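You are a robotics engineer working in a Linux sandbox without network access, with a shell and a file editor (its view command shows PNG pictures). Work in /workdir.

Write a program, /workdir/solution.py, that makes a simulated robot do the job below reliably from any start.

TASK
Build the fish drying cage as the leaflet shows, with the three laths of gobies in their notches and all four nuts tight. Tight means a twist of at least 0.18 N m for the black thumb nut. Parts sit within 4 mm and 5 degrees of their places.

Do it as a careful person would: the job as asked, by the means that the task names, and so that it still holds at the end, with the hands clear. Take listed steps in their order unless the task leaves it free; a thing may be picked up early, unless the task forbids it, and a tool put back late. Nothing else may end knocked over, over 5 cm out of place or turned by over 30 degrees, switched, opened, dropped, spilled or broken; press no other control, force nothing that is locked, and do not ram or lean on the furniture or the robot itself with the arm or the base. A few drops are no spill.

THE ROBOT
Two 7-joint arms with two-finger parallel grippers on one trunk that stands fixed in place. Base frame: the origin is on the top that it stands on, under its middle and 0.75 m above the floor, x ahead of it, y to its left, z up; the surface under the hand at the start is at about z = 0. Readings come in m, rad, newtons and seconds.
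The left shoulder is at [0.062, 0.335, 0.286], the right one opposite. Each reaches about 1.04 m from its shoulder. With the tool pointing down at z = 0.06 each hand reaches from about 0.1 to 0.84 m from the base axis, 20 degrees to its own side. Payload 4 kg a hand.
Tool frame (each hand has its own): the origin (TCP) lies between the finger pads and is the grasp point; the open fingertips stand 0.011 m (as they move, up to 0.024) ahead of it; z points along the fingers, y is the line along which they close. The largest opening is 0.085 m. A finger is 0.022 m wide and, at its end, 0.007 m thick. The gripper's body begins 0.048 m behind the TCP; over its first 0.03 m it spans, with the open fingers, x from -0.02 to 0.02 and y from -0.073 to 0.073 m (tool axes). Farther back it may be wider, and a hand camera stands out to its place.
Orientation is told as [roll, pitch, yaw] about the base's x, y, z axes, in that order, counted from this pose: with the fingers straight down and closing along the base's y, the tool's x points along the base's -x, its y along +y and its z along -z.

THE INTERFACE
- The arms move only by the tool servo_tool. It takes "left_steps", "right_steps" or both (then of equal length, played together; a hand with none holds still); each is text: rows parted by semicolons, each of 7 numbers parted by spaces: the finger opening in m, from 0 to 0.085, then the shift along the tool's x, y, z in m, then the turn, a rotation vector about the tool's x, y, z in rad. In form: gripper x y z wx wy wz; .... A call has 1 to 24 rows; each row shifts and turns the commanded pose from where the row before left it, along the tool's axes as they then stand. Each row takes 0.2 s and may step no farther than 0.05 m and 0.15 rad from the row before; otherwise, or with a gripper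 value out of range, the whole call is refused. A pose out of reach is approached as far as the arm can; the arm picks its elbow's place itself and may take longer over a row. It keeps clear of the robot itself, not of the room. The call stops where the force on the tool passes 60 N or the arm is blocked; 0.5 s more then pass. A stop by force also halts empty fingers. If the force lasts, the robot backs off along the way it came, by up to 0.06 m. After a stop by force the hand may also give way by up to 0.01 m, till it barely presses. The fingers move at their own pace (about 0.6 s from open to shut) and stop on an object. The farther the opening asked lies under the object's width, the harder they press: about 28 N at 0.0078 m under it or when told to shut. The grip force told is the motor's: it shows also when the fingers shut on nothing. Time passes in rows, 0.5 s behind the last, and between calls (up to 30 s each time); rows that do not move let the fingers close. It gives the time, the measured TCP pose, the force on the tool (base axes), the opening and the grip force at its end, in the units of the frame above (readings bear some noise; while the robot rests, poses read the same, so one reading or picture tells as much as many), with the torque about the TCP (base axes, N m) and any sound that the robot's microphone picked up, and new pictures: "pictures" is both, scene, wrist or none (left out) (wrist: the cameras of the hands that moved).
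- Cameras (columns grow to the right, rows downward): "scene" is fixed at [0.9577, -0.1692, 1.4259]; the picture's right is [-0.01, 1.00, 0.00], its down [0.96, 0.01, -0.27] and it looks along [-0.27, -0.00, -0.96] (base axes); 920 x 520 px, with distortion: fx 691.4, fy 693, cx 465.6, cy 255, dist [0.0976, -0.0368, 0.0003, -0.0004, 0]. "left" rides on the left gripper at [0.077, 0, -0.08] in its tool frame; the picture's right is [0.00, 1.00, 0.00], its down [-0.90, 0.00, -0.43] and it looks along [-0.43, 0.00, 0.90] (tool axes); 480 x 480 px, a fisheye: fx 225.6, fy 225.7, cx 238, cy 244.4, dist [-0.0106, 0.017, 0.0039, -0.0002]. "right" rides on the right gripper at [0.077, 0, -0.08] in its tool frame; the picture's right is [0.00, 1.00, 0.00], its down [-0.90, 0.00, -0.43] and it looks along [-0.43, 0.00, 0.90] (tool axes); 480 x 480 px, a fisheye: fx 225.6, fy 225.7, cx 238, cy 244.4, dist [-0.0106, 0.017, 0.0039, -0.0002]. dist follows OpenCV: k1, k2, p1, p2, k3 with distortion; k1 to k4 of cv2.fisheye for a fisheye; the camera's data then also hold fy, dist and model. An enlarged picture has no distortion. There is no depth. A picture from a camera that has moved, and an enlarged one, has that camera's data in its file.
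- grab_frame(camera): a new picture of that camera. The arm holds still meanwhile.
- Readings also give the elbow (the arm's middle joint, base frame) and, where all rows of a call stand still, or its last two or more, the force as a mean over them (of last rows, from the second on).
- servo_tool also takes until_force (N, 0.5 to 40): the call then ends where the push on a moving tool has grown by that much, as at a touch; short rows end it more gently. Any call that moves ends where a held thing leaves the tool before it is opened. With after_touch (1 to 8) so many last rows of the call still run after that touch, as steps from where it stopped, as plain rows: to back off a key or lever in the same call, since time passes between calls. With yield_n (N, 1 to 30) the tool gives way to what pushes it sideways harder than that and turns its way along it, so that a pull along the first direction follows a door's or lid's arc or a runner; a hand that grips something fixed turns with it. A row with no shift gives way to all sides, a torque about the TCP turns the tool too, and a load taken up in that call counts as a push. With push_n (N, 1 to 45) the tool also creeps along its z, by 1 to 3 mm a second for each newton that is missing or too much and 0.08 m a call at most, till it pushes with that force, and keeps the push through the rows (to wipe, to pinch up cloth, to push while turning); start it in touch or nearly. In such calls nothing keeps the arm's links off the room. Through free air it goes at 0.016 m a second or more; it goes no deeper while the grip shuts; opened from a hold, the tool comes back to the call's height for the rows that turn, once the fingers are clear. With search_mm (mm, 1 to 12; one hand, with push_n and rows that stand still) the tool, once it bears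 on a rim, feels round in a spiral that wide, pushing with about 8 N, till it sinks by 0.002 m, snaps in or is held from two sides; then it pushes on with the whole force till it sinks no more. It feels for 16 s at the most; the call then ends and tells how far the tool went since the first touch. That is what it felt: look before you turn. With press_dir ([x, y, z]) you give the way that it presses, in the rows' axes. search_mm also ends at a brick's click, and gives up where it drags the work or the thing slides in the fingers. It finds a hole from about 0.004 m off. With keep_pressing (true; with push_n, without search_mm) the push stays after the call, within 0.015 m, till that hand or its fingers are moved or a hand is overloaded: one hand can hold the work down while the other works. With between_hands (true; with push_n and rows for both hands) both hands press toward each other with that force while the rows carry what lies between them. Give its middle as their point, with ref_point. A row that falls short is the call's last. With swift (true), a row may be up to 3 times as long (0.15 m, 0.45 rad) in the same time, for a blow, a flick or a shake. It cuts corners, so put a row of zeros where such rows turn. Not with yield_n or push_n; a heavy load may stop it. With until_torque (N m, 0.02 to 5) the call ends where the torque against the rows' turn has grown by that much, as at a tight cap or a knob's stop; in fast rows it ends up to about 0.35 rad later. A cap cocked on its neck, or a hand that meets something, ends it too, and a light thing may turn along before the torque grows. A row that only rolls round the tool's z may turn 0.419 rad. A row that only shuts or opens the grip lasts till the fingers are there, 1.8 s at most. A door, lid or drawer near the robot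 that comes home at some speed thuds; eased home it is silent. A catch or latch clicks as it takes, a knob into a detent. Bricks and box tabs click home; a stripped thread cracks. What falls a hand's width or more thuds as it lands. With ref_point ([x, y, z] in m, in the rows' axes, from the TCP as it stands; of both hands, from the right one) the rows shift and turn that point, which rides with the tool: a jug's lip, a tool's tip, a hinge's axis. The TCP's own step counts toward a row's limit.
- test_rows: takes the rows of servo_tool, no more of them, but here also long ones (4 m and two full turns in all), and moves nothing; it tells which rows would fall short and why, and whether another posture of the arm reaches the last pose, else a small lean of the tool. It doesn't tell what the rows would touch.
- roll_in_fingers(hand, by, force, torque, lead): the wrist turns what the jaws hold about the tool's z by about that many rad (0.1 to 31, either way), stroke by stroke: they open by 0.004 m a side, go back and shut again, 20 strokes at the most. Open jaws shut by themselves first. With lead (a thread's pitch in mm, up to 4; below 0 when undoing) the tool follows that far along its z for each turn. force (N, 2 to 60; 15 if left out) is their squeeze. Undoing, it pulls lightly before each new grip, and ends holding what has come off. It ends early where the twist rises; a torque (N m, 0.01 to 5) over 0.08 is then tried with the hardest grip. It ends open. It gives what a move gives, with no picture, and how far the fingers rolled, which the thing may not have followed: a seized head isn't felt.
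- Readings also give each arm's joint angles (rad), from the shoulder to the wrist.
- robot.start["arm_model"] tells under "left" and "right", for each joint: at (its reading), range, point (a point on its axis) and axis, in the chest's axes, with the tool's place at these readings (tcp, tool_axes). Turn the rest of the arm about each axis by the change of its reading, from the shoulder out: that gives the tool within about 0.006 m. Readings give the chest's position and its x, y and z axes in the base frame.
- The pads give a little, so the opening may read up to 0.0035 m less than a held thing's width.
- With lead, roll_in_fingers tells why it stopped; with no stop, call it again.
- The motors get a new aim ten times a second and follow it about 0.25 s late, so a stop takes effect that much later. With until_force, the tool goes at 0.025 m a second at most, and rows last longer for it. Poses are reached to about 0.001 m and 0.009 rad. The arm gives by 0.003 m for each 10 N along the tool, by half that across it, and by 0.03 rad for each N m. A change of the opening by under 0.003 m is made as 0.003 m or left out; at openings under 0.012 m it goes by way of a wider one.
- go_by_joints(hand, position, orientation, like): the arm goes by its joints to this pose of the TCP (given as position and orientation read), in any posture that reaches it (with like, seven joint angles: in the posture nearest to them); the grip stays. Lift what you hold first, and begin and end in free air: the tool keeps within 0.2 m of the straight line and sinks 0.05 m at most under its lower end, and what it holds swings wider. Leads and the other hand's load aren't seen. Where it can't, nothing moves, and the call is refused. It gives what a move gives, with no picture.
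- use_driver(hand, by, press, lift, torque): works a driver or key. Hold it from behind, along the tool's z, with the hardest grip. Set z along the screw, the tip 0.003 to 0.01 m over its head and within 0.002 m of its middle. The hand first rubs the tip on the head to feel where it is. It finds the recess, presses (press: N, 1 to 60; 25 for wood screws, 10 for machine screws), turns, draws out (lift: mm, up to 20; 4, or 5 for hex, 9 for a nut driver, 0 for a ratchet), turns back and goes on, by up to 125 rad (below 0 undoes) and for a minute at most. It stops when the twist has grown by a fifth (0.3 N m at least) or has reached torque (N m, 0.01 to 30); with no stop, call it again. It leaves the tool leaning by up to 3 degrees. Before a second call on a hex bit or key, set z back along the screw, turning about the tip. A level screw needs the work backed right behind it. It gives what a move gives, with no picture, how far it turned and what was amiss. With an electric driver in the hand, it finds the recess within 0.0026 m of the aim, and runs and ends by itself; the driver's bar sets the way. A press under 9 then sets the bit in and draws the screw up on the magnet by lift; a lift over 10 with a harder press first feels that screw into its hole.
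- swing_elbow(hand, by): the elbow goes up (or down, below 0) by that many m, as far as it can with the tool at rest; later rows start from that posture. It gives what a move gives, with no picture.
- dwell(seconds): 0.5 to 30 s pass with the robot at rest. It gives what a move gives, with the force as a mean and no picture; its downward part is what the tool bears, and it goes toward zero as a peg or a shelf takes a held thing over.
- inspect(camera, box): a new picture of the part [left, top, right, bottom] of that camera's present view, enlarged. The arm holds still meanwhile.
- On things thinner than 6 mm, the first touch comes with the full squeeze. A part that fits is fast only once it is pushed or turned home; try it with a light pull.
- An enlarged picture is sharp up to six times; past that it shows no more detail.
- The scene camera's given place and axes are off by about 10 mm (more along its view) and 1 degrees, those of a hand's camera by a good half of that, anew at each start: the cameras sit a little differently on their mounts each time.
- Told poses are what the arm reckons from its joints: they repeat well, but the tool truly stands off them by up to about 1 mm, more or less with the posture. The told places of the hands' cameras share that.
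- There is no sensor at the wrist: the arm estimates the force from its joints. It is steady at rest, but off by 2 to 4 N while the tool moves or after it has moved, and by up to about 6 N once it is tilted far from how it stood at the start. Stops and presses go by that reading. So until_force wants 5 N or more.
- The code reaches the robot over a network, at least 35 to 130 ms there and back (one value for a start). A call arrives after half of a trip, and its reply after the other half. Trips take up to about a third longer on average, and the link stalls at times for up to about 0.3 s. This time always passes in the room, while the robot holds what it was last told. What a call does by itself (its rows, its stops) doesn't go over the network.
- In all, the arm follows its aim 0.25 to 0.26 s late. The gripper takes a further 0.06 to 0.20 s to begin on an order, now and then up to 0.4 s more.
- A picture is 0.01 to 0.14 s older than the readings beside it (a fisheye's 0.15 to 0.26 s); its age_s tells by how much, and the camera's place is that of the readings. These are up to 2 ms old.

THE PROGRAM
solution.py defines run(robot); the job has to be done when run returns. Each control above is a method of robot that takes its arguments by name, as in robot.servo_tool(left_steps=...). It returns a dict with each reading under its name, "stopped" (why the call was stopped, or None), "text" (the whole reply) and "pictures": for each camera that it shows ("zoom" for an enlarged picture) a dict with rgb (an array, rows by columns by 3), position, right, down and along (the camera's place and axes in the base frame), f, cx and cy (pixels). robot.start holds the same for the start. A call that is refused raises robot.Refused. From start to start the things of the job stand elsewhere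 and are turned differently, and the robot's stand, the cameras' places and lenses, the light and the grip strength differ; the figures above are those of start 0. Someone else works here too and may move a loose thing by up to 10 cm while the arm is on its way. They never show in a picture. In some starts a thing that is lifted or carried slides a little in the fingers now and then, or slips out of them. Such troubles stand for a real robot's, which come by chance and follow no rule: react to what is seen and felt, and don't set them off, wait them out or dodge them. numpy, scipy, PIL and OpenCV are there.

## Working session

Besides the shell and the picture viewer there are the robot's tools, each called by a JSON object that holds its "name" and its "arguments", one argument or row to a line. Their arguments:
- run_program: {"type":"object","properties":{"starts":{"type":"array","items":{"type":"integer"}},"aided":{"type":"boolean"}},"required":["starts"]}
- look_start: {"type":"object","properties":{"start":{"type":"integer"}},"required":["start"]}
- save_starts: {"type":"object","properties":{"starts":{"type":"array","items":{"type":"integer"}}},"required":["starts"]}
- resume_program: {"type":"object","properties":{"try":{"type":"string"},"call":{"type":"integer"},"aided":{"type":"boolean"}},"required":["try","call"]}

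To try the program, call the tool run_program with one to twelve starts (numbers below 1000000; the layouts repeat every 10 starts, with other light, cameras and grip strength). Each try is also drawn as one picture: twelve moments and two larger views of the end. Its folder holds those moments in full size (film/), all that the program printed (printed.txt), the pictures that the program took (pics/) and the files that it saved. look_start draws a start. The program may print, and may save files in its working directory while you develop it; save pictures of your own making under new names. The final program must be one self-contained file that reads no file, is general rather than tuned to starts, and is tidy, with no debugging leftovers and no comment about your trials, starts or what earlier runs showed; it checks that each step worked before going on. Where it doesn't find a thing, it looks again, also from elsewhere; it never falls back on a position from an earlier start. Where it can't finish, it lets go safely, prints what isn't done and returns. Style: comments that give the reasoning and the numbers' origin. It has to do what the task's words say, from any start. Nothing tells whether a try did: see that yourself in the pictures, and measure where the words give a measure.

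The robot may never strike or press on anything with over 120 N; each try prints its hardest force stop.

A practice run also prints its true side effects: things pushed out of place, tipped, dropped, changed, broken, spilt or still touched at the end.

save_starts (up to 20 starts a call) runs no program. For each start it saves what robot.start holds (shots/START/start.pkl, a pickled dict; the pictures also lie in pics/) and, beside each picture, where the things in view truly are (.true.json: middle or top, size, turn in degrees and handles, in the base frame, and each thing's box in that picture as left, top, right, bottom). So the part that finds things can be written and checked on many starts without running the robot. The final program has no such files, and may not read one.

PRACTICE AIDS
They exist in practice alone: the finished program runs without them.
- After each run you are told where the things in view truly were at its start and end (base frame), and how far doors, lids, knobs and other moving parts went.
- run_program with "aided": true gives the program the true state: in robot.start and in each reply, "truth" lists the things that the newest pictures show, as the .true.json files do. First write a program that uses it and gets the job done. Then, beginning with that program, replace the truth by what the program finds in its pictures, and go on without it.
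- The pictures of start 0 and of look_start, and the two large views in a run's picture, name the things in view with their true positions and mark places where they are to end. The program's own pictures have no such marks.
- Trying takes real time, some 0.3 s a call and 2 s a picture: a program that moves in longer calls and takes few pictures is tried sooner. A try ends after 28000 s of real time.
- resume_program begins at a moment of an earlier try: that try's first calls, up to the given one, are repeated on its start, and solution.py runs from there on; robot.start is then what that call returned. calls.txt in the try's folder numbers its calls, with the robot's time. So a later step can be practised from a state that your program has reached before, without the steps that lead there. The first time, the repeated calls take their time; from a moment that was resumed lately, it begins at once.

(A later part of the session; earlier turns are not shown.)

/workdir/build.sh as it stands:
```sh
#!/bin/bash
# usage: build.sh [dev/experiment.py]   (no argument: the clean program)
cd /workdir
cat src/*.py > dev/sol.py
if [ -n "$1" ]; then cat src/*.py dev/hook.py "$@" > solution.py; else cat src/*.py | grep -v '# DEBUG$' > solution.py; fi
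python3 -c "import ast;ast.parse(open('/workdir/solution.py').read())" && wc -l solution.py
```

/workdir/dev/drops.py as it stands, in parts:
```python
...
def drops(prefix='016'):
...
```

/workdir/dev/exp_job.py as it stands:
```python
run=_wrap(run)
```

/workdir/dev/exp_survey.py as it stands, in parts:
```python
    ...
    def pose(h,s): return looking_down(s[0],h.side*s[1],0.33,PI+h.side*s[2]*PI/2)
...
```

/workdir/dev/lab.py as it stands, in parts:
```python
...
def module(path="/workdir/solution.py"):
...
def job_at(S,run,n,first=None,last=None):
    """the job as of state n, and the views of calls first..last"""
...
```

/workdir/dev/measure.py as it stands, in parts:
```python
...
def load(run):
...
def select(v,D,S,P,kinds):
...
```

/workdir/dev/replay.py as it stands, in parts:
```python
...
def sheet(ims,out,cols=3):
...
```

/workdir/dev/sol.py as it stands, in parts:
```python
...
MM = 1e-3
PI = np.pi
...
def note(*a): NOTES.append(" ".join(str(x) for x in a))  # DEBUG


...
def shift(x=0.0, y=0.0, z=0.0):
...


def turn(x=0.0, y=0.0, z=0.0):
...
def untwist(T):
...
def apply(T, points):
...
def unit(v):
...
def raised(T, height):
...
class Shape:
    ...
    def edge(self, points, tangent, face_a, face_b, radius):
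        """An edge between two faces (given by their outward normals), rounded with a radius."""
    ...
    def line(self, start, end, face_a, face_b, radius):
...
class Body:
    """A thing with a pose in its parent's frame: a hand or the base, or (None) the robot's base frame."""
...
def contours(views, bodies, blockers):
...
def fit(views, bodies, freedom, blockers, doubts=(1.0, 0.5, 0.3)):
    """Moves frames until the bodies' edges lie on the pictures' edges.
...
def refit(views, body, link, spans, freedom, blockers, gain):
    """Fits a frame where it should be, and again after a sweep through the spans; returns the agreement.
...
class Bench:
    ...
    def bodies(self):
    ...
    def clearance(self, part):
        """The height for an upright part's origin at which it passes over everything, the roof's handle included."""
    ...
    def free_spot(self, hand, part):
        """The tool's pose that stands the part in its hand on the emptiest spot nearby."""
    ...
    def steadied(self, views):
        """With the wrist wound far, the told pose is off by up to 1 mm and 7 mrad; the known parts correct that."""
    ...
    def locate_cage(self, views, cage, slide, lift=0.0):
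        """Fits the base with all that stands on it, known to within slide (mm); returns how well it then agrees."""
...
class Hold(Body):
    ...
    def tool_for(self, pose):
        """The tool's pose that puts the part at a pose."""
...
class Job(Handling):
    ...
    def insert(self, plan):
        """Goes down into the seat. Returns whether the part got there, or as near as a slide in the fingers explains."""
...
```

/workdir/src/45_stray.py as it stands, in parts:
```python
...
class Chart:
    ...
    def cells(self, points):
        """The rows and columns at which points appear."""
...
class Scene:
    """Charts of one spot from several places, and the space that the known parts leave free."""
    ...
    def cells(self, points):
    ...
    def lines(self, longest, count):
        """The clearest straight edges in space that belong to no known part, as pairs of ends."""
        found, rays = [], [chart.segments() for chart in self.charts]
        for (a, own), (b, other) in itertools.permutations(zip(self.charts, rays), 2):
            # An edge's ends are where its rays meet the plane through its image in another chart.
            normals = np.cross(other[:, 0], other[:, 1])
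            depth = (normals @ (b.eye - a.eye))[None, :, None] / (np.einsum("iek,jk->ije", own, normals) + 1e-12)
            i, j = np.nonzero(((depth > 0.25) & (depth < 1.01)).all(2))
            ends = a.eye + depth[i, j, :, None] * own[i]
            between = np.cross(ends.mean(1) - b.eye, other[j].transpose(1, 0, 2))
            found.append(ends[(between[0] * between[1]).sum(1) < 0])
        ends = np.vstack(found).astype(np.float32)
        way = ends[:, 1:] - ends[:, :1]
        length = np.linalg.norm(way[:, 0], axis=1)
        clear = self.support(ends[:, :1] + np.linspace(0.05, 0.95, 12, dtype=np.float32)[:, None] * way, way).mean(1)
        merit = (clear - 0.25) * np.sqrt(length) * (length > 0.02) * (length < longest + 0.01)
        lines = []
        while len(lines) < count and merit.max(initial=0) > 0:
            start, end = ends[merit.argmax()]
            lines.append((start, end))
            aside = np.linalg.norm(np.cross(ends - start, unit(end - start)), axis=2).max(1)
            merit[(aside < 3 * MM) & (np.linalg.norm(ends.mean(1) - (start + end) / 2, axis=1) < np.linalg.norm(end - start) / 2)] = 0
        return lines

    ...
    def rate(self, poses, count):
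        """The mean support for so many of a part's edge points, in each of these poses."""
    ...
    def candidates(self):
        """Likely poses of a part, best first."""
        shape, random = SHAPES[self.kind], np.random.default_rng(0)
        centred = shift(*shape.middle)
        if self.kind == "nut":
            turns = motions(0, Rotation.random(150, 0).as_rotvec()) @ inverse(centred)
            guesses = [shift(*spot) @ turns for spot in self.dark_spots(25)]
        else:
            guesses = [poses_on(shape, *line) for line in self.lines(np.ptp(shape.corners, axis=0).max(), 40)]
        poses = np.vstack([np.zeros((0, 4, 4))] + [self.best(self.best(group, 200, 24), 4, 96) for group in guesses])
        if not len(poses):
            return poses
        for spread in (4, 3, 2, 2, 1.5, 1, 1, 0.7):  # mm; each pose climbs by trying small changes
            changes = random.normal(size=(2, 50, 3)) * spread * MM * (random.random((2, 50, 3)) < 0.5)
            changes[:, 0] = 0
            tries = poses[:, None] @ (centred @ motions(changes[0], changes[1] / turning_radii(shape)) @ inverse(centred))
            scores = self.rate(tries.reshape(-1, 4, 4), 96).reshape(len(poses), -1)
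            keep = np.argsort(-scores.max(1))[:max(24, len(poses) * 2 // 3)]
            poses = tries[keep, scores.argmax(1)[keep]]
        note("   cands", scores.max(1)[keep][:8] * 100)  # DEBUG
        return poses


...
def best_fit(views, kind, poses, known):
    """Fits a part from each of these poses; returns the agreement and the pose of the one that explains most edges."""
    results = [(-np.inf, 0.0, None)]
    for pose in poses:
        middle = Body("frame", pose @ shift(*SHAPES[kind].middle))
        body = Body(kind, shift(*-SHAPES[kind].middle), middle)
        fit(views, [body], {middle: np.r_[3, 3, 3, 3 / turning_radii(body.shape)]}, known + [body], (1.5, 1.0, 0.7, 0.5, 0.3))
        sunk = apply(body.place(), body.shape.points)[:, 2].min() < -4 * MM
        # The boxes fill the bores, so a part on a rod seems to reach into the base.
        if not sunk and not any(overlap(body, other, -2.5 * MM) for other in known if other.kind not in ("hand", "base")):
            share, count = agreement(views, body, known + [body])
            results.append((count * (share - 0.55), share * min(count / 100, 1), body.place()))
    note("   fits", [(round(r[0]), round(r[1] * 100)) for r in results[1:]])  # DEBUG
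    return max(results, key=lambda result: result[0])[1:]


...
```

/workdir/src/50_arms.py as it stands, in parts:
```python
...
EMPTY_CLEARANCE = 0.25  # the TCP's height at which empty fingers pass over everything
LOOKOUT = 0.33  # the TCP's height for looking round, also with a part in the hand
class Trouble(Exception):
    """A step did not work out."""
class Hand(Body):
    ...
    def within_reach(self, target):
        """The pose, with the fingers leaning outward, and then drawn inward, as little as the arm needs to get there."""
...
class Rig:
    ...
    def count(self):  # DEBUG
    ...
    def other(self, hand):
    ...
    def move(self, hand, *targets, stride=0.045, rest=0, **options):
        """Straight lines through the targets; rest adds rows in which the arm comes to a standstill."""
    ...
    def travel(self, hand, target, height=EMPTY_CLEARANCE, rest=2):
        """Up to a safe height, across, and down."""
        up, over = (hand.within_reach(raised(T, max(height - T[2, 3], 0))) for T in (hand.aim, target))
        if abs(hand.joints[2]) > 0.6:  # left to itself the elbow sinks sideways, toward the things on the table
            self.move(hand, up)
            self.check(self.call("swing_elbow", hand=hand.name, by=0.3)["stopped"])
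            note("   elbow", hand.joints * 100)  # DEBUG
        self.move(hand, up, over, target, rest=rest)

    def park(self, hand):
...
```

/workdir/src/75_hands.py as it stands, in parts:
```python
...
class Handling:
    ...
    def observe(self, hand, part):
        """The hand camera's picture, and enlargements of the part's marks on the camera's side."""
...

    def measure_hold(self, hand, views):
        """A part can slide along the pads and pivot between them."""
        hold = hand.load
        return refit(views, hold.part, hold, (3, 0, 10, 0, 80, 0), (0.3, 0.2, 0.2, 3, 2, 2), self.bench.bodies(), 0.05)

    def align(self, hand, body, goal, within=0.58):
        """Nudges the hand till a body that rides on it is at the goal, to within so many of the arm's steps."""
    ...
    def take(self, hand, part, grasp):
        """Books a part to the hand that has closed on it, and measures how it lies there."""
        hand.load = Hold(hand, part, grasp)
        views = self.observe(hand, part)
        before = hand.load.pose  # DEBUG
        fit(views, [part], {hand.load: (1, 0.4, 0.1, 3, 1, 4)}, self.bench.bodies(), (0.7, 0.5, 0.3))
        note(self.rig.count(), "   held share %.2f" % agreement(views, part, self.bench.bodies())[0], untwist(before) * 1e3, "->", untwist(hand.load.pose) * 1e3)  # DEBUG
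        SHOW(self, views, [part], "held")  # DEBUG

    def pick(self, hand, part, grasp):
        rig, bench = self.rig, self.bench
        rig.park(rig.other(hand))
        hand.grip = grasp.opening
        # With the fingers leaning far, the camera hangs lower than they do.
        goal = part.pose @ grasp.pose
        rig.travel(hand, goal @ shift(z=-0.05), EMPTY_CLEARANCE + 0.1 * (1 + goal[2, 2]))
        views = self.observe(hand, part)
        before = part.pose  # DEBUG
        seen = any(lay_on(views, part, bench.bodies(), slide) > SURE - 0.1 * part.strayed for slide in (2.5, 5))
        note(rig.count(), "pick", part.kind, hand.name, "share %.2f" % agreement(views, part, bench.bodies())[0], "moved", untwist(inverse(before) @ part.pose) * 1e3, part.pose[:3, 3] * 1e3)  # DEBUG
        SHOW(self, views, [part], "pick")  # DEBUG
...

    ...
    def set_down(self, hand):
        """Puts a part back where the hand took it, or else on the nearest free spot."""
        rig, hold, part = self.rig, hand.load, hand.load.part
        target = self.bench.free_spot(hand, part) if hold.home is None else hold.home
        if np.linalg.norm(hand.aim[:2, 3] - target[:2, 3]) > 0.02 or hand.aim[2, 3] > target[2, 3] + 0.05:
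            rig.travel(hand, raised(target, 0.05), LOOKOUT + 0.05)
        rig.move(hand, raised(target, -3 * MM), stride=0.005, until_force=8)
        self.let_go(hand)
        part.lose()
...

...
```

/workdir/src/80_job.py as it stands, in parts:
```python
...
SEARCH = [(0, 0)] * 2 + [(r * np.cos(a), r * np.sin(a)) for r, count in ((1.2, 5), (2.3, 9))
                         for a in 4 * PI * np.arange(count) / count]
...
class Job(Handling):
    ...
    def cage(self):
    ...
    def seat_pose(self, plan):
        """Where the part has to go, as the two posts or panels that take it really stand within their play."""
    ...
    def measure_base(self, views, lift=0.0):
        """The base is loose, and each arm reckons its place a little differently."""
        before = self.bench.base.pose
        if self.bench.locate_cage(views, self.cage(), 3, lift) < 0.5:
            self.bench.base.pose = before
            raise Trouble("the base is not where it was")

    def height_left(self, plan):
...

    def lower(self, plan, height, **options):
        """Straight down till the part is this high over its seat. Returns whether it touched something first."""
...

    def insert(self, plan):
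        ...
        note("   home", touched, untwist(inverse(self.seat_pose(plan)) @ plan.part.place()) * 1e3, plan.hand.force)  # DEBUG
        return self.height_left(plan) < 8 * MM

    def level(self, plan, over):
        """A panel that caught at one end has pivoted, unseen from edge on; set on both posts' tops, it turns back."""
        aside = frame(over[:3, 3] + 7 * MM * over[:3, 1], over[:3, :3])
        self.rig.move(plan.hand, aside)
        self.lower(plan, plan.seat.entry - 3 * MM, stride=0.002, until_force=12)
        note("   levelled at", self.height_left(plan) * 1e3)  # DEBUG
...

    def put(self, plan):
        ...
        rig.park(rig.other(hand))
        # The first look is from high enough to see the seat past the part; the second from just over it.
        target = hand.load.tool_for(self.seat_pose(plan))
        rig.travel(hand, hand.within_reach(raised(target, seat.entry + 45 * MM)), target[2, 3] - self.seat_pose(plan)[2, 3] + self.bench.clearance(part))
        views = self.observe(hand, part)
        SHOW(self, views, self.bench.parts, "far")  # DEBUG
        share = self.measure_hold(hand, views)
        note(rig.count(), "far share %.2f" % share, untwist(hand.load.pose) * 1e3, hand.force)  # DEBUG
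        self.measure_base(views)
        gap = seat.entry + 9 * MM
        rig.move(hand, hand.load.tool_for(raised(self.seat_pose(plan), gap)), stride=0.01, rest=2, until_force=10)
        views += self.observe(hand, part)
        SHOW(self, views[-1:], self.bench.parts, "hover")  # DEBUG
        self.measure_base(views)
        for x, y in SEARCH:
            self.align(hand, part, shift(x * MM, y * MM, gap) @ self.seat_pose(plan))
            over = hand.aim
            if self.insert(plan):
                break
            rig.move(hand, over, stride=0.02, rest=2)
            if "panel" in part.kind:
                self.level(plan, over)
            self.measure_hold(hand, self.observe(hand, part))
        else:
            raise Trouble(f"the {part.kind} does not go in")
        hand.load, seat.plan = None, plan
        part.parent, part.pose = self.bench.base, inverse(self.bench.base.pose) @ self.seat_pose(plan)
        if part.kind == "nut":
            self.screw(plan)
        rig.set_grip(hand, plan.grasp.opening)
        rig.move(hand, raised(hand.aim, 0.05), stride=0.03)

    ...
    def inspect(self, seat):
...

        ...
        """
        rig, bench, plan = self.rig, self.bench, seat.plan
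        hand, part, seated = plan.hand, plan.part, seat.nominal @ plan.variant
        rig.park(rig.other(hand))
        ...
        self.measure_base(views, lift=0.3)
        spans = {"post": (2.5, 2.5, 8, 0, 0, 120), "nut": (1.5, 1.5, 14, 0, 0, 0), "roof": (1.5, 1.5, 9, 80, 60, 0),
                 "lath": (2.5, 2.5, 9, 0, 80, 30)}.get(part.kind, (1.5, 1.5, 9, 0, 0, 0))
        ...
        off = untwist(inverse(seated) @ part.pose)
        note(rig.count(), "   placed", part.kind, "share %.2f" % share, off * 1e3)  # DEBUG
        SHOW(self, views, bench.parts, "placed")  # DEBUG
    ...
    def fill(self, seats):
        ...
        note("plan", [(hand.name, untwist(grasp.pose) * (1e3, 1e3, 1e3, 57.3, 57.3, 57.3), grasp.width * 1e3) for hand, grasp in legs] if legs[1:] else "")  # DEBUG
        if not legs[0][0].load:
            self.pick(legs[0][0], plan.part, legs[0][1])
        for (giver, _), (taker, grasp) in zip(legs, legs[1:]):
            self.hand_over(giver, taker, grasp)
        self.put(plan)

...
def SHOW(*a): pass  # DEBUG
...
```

View /tmp/d.png

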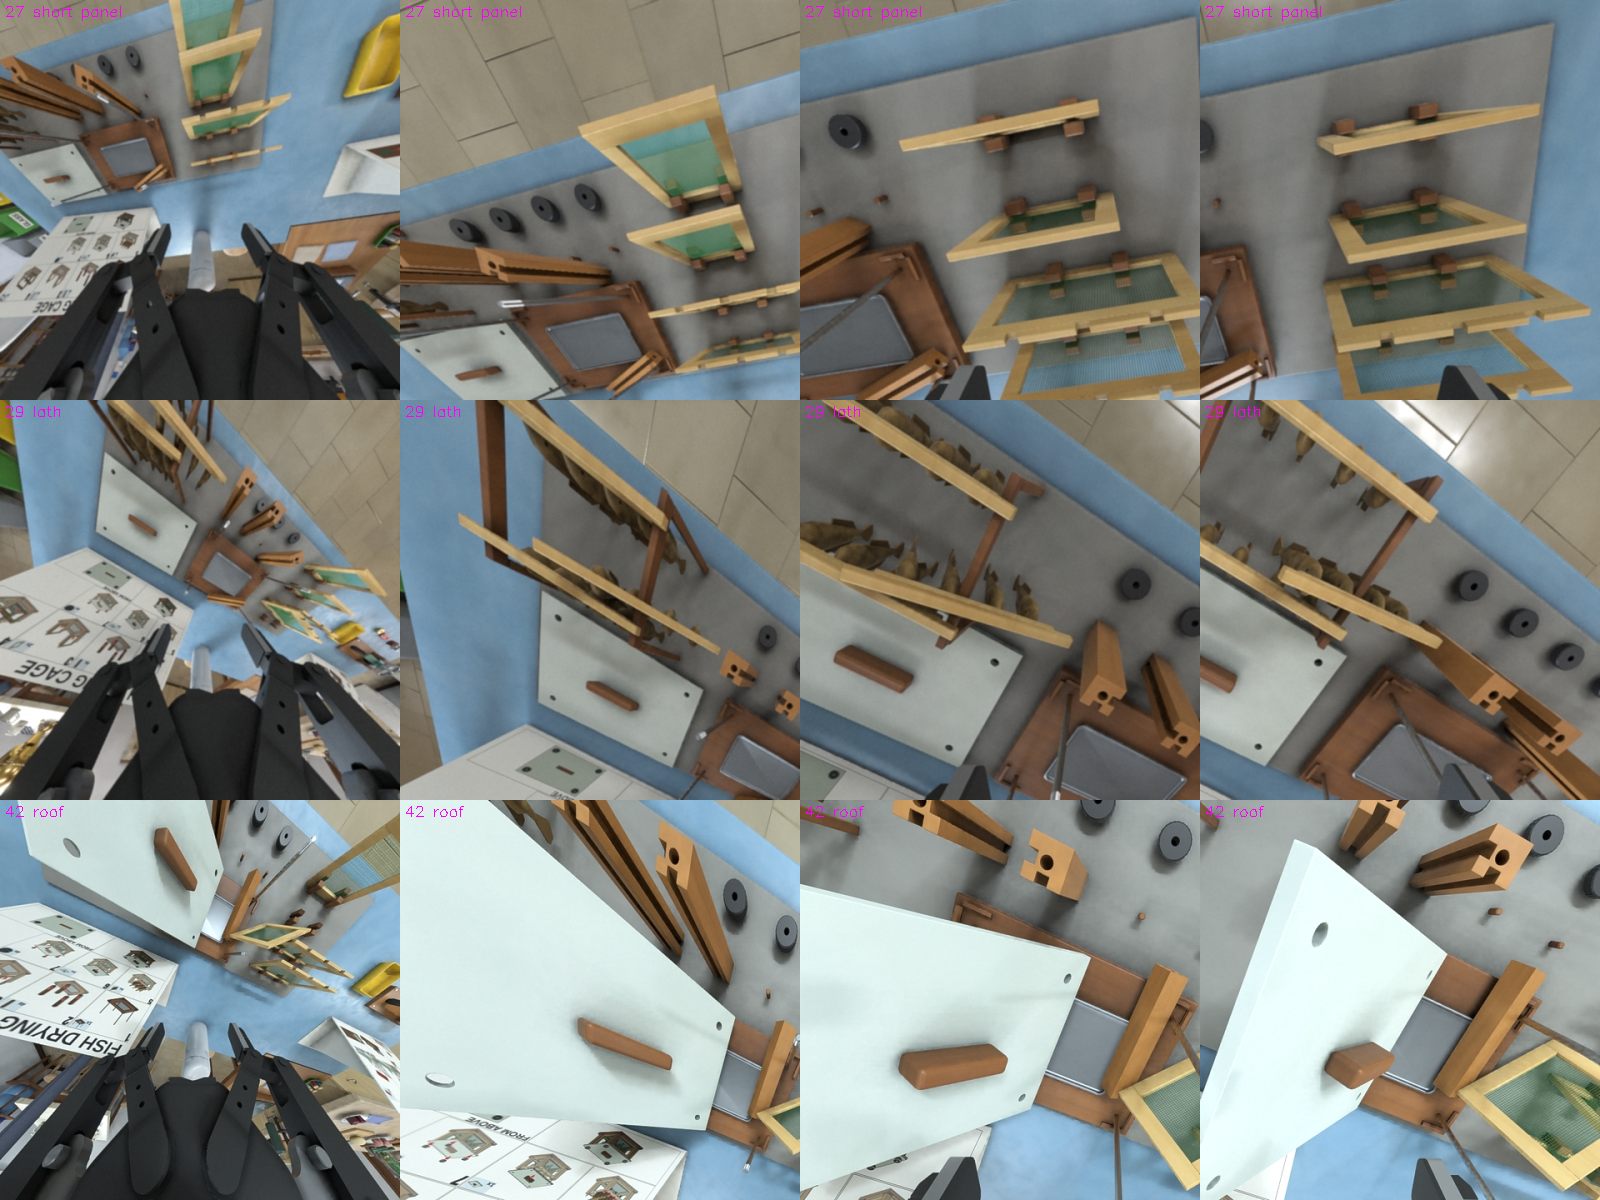

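```bash
cd /workdir; sed -i 's/count \* (share - 0.55), share/count * (share - 0.35), share/' src/45_stray.py; ./build.sh dev/exp_job.py; cat > /tmp/q.py <<'E'
import sys; sys.path.insert(0,'/workdir/dev')
from drops import *
S=module(); D=drops(); np.set_printoptions(precision=0,suppress=True,linewidth=200)
ims=[]
for j in (27,29,21):
    d=D[j]; job,V=job_at(S,d['run'],d['state'],d['state']+3,d['last']); V=list(V.values()); b=job.bench
    lost=min([p for p in b.kit if p.lost and p.kind==d['kind']],key=lambda p:np.linalg.norm(p.pose[:3,3]-d['at']))
    centre=S.apply(lost.pose,lost.shape.middle); b.steadied(V); print(centre*1e3)
    sc=S.Scene(V,centre,d['kind'],b.bodies())
    L=sc.lines(np.ptp(lost.shape.corners,axis=0).max(),40)
    if j==27:
        T=S.shift(.573,-.446,.008)@S.turn(z=np.pi/2)
        print(sc.rate(np.array([T@S.turn(x=a) for a in np.arange(-.1,.11,.02)]),96)*100)
    for c in sc.charts[1:3]:
        im=np.clip(np.exp(c.flat)-20,0,255).astype(np.uint8).copy(); im[c.near==0]//=2
        for a,e in L:
            r,cc=c.cells(np.array([a,e])); cv2.line(im,(int(cc[0]),int(r[0])),(int(cc[1]),int(r[1])),(255,0,255),1)
        ims.append(im)
sheet(ims,'/tmp/d.png',2)
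E
python3 /tmp/q.py
```

```text
2205 solution.py
[ 558. -422.  275.]
[32. 34. 38. 39. 44. 42. 53. 42. 34. 37. 32.]
[584.  -5. 262.]
[537. -26. 264.]
```

View /tmp/d.png

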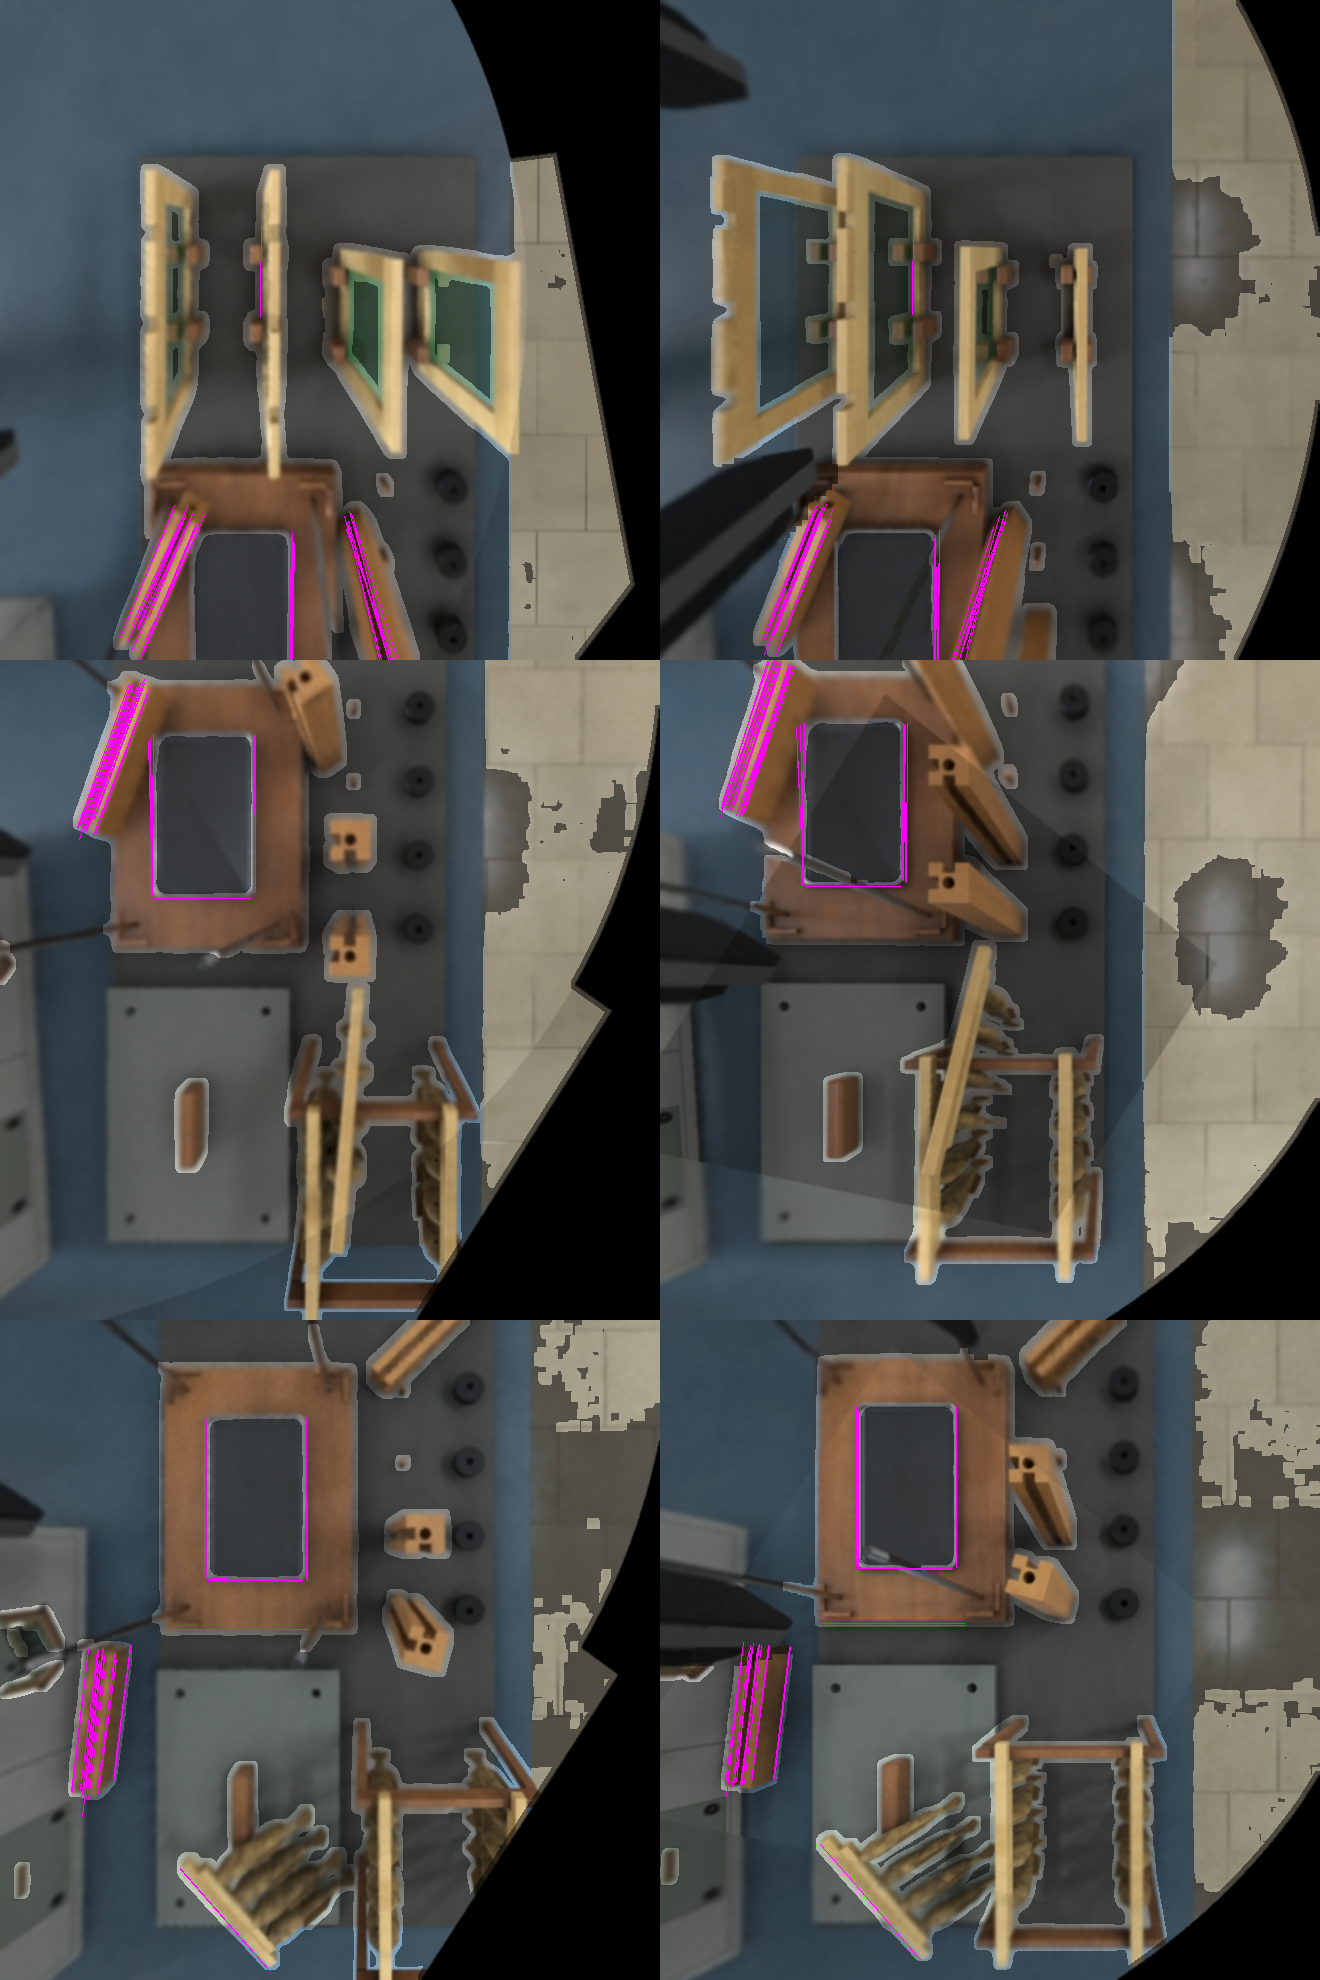

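```bash
cd /workdir; python3 - <<'E'
def sub(p,old,new):
    s=open(p).read(); assert s.count(old)==1,(p,old[:60],s.count(old)); open(p,'w').write(s.replace(old,new))
p='src/45_stray.py'
sub(p,'''            aside = np.linalg.norm(np.cross(ends - start, unit(end - start)), axis=2).max(1)
            merit[(aside < 3 * MM) & (np.linalg.norm(ends.mean(1) - (start + end) / 2, axis=1) < np.linalg.norm(end - start) / 2)] = 0
''','''            # Copies of it drop out and its neighbours count for less, so that every thing in view gets its turn.
            aside = np.linalg.norm(np.cross(ends - start, unit(end - start)), axis=2).max(1)
            abreast = np.linalg.norm(ends.mean(1) - (start + end) / 2, axis=1) < np.linalg.norm(end - start) / 2
            merit[abreast] *= np.select([aside < 3 * MM, aside < 25 * MM], [0, 0.8], 1)[abreast]
''')
sub(p,'max(), 40)]','max(), 50)]')
sub(p,'''            results.append((count * (share - 0.35), share''','''            # By chance alone, a third of the points meet an edge.
            results.append((count * (share - 0.35), share''')
sub(p,'''        sunk = apply''','''        if kind == "nut" and abs(middle.pose[2, 2]) > 0.99:  # it is too small to show that it lies flat
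            middle.pose = shift(*middle.pose[:3, 3]) @ turn(x=PI * (middle.pose[2, 2] < 0))
        sunk = apply''')

p='src/75_hands.py'
sub(p,'''    def measure_hold(self, hand, views):
        """A part can slide along the pads and pivot between them."""
        hold = hand.load
        return refit(views, hold.part, hold, (3, 0, 10, 0, 80, 0), (0.3, 0.2, 0.2, 3, 2, 2), self.bench.bodies(), 0.05)
''','''    def observe_twice(self, hand, part, station, height=EMPTY_CLEARANCE):
        """A thin part shows little from straight above; so the camera first looks past one of its faces."""
        aside = min((shift(*station[:2, :2] @ (-0.08, y), max(height - station[2, 3], 0)) @ station for y in (0.06, -0.06)),
                    key=lambda pose: np.linalg.norm(pose[:2, 3] - hand.shoulder[:2]))
        views = []
        for pose in (hand.within_reach(aside), station):
            self.rig.travel(hand, pose, height)
            views += self.observe(hand, part)
        return views

    def measure_hold(self, hand, views):
        """A part can slide along the pads, and pivot between them; seen from its edge, a thin one shows only its depth."""
        hold = hand.load
        spans = (0, 0, 10, 0, 0, 0) if hold.grasp.width < 10 * MM else (2, 0, 10, 0, 80, 0)
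        for _ in range(2):  # a slide may be longer than one sweep reaches
            share = refit(views, hold.part, hold, spans, (0.3, 0.2, 1, 3, 2, 2), self.bench.bodies(), 0.02)
        return share
''')
sub(p,'''        fit(views, [part], {hand.load: (1, 0.4, 0.1, 3, 1, 4)}, self.bench.bodies(), (0.7, 0.5, 0.3))
''','''        refit(views, part, hand.load, (4, 0, 0, 0, 0, 0), (1, 0.4, 0.1, 3, 1, 4), self.bench.bodies(), 0.03)
''')
sub(p,'''        rig.travel(hand, goal @ shift(z=-0.05), EMPTY_CLEARANCE + 0.1 * (1 + goal[2, 2]))
        views = self.observe(hand, part)
''','''        views = self.observe_twice(hand, part, goal @ shift(z=-0.05), EMPTY_CLEARANCE + 0.1 * (1 + goal[2, 2]))
''')
sub(p,'''        """Puts a part back where the hand took it, or else on the nearest free spot."""
        rig, hold, part = self.rig, hand.load, hand.load.part
        target = self.bench.free_spot(hand, part) if hold.home is None else hold.home
        if np.linalg.norm(hand.aim[:2, 3] - target[:2, 3]) > 0.02 or hand.aim[2, 3] > target[2, 3] + 0.05:
            rig.travel(hand, raised(target, 0.05), LOOKOUT + 0.05)
        rig.move(hand, raised(target, -3 * MM), stride=0.005, until_force=8)
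''','''        """Puts a part back where the hand took it, or else on a free spot; a post is unlikely to meet its peg again."""
        rig, part, target = self.rig, hand.load.part, hand.load.home
        if target is None or np.linalg.norm(hand.aim[:3, 3] - target[:3, 3]) > 0.04:
            target = self.bench.free_spot(hand, part) if target is None or part.kind == "post" else target
            rig.travel(hand, hand.within_reach(raised(target, LOOKOUT + 0.03 - target[2, 3])), LOOKOUT + 0.03)
        rig.move(hand, raised(target, -3 * MM), stride=0.005, until_force=8)
''')

p='src/80_job.py'
sub(p,'''        before = self.bench.base.pose
        if self.bench.locate_cage(views, self.cage(), 3, lift) < 0.5:''','''        before = self.bench.base.pose
        if sum(map(len, contours(views, self.cage(), self.bench.bodies()))) < 150:  # the roof in a hand hides it
            return
        if self.bench.locate_cage(views, self.cage(), 3, lift) < 0.5:''')
sub(p,'''    def lower(self, plan,''','''    def study(self, plan, part):
        """The empty hand measures the base over a seat, with the arm much as it stands to fill it."""
        hand, over = plan.hand, self.planner.seated(plan) @ plan.grasp.pose
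        self.rig.park(self.rig.other(hand))
        over[2, 3] = max(over[2, 3] + 0.06, EMPTY_CLEARANCE)
        views = self.observe_twice(hand, part, hand.within_reach(over))
        self.measure_base(views, lift=0.3)
        return views

    def lower(self, plan,''')
sub(p,'''        return self.height_left(plan) < 8 * MM

    def level(self, plan, over):
        """A panel that caught at one end has pivoted, unseen from edge on; set on both posts' tops, it turns back."""''','''        return self.height_left(plan) < min(25 * MM, entry / 2)

    def level(self, plan, over):
        """A thin part that caught at one end has pivoted, unseen from edge on; set down beside its slots, it turns back."""''')
sub(p,"self.lower(plan, plan.seat.entry - 3 * MM, stride=0.002, until_force=12)","self.lower(plan, plan.seat.entry - 14 * MM, stride=0.002, until_force=12)")
old=open(p).read(); old=old[old.index('        # The first look is from high enough'):old.index('        hand.load, seat.plan = None, plan')]
sub(p,old,'''        # The first look is from high enough to see the seat past the part; the second from just over it.
        target, safe = hand.load.tool_for(self.seat_pose(plan)), self.bench.clearance(part) - self.seat_pose(plan)[2, 3]
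        rig.travel(hand, hand.within_reach(raised(target, max(seat.entry + 45 * MM, safe))), target[2, 3] + safe)
        views = self.observe(hand, part)
        SHOW(self, views, self.bench.parts, "far")  # DEBUG
        share = self.measure_hold(hand, views)
        note(rig.count(), "far share %.2f" % share, untwist(hand.load.pose) * 1e3, hand.force)  # DEBUG
        self.measure_base(views)
        thin = plan.grasp.width < 10 * MM
        gap = seat.entry + (15 if thin else 9) * MM  # a thin part's depth in the fingers is less well seen
        if rig.move(hand, hand.load.tool_for(raised(self.seat_pose(plan), gap)), stride=0.01, rest=2, until_force=10):
            raise Trouble(f"the {part.kind} met something on its way down")
        views += self.observe(hand, part)
        SHOW(self, views[-1:], self.bench.parts, "hover")  # DEBUG
        for x, y in SEARCH:
            self.measure_base(views)
            self.align(hand, part, shift(x * MM, y * MM, gap) @ self.seat_pose(plan))
            over = hand.aim
            if self.insert(plan):
                break
            rig.move(hand, over, stride=0.02, rest=2)
            if thin:
                self.level(plan, over)
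            views = self.observe(hand, part)
            self.measure_hold(hand, views)
        else:
            self.set_down(hand)
            raise Trouble(f"the {part.kind} does not go in")
''')
old=open(p).read(); old=old[old.index('        rig, bench, plan = self.rig, self.bench, seat.plan\n        hand, part, seated'):old.index('        spans = {"post": (2.5')]
sub(p,old,'''        bench, plan = self.bench, seat.plan
        part, seated = plan.part, seat.nominal @ plan.variant
        views = self.study(plan, part)
''')
sub(p,'''note(rig.count(), "   placed"''','''note(self.rig.count(), "   placed"''')
sub(p,'''        if not legs[0][0].load:
            self.pick(''','''        if not legs[0][0].load:
            if kind == "roof":  # once in the hand, it hides the cage
                self.study(plan, Body(kind, self.planner.seated(plan)))
            self.pick(''')
sub('src/50_arms.py','abs(hand.joints[2]) > 0.6','abs(hand.joints[2]) > 0.9')
E
./build.sh dev/exp_job.py; (python3 dev/t11.py "27,28,29,21,47" v > /tmp/panel.txt 2>&1 &) ; python3 dev/t11.py "42,30,22,5,53,13,50" v > /tmp/nut.txt 2>&1; sleep 3; cut -c1-130 /tmp/panel.txt /tmp/nut.txt; grep -h -A1 "elbow" runs/017*/notes.txt | grep elbow | head; grep -h "base 0" runs/017*/notes.txt | awk '{print $2}' | sort | uniq -c | head -40 | tr '\n' ' '
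```

```text
2229 solution.py
21 44 lath 0.96 tilt 0 (0, array([585., 109.,  70.]), array([-0.,  1., -1.])) 12s fits [(688, 90)] review post 0.38 -> 0.90 cands 
27 45 short panel 0.83 tilt 4 (4, array([ 573., -446.,   74.]), array([-0.,  0.,  0.])) 16s cands [70. 70. 70. 70. 69. 69. 69. 69.
28 45 long panel 0.64 tilt 14 (15, array([ 472., -455.,   73.]), array([0., 0., 1.])) 22s fits [(295, 46), (-218, 27), (-261, 26),
29 45 lath 0.92 tilt 22 (22, array([607.,  50.,  77.]), array([ 0.,  1., -1.])) 10s fits [(220, 59)] review lath 0.48 -> 0.59 fits
47 50 lath 0.78 tilt 89 (0, array([585., 110.,  70.]), array([ -87., -143.,  -34.])) 9s cands [79. 79. 79. 78. 78. 78. 78. 77.] fi
5 41 nut 0.67 tilt 93 (0, array([545., -36.,  36.]), array([-179.,  240.,  -13.])) 8s cands [62. 62. 61. 60. 59. 57. 57. 57.] fits
13 42 lath 0.95 tilt 27 (29, array([526., 155.,  55.]), array([-1., -1., -1.])) 11s fits [(179, 84)] review nut 0.46 -> 0.84 fits 
22 44 nut 0.91 tilt 0 (0, array([ 670., -289.,   16.]), array([-0.,  1., -1.])) 11s fits [(162, 48), (-14, 34), (-5, 35), (13, 36)
30 45 nut 0.82 tilt 180 (180, array([ 654., -239.,   16.]), array([-0.,  1., -1.])) 7s cands [70. 70. 69. 69. 55. 54. 54. 51.] fit
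42 49 roof 0.81 tilt 57 (57, array([ 471., -122.,  148.]), array([ 1.,  0., -1.])) 14s fits [(424, 71)] review post 0.70 -> 0.71 c
50 51 lath 0.90 tilt 74 (74, array([561., 133.,  65.]), array([2., 1., 0.])) 13s fits [(302, 72)] review post 0.71 -> 0.72 fits [(
53 51 nut 0.55 tilt 46 (0, array([537., -53.,  36.]), array([-118., -179.,  -22.])) 8s fits [(117, 70)] review nut 0.62 -> 0.70 ca
   elbow [ 19.9  24.3 -29.1 129.3   6.8 161.3 239.1]
   elbow [ -9.6  35.1  74.4 143.1 -23.  144.9  83.4]
   elbow [  56.2   42.6   22.   144.3   -9.1  128.5 -108.4]
   elbow [  63.2   28.4   43.6  166.7  -12.7  121.5 -232.5]
   elbow [ 11.2  30.9 -40.5 164.1  13.1 121.8 232. ]
   elbow [  75.4   24.4   62.8  131.8  -14.8  162.1 -230.7]
   elbow [ 21.6  36.3 -47.3 158.5  17.6 124.1 230.2]
   elbow [  69.8   32.5   35.1  160.9  -11.5  123.  -232.7]
   elbow [  54.8   27.9   32.6  166.    -9.8  121.6 -236. ]
   elbow [ -4.   34.  -61.4 163.5  20.1 122.7 225.3]
     55 0.00       1 0.18       1 0.22       1 0.23       1 0.25       1 0.28       1 0.38       3 0.54       4 0.55       4 0.56       1 0.57       2 0.58       1 0.59       1 0.60       1 0.61       2 0.63       2 0.65       2 0.66       2 0.67       3 0.68       2 0.69       1 0.70       2 0.72       9 0.73       9 0.74       6 0.75       9 0.76       4 0.77      11 0.78      19 0.79      21 0.80      25 0.81      22 0.82      33 0.83      35 0.84      31 0.85      37 0.86      21 0.87      19 0.88      21 0.89 
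```

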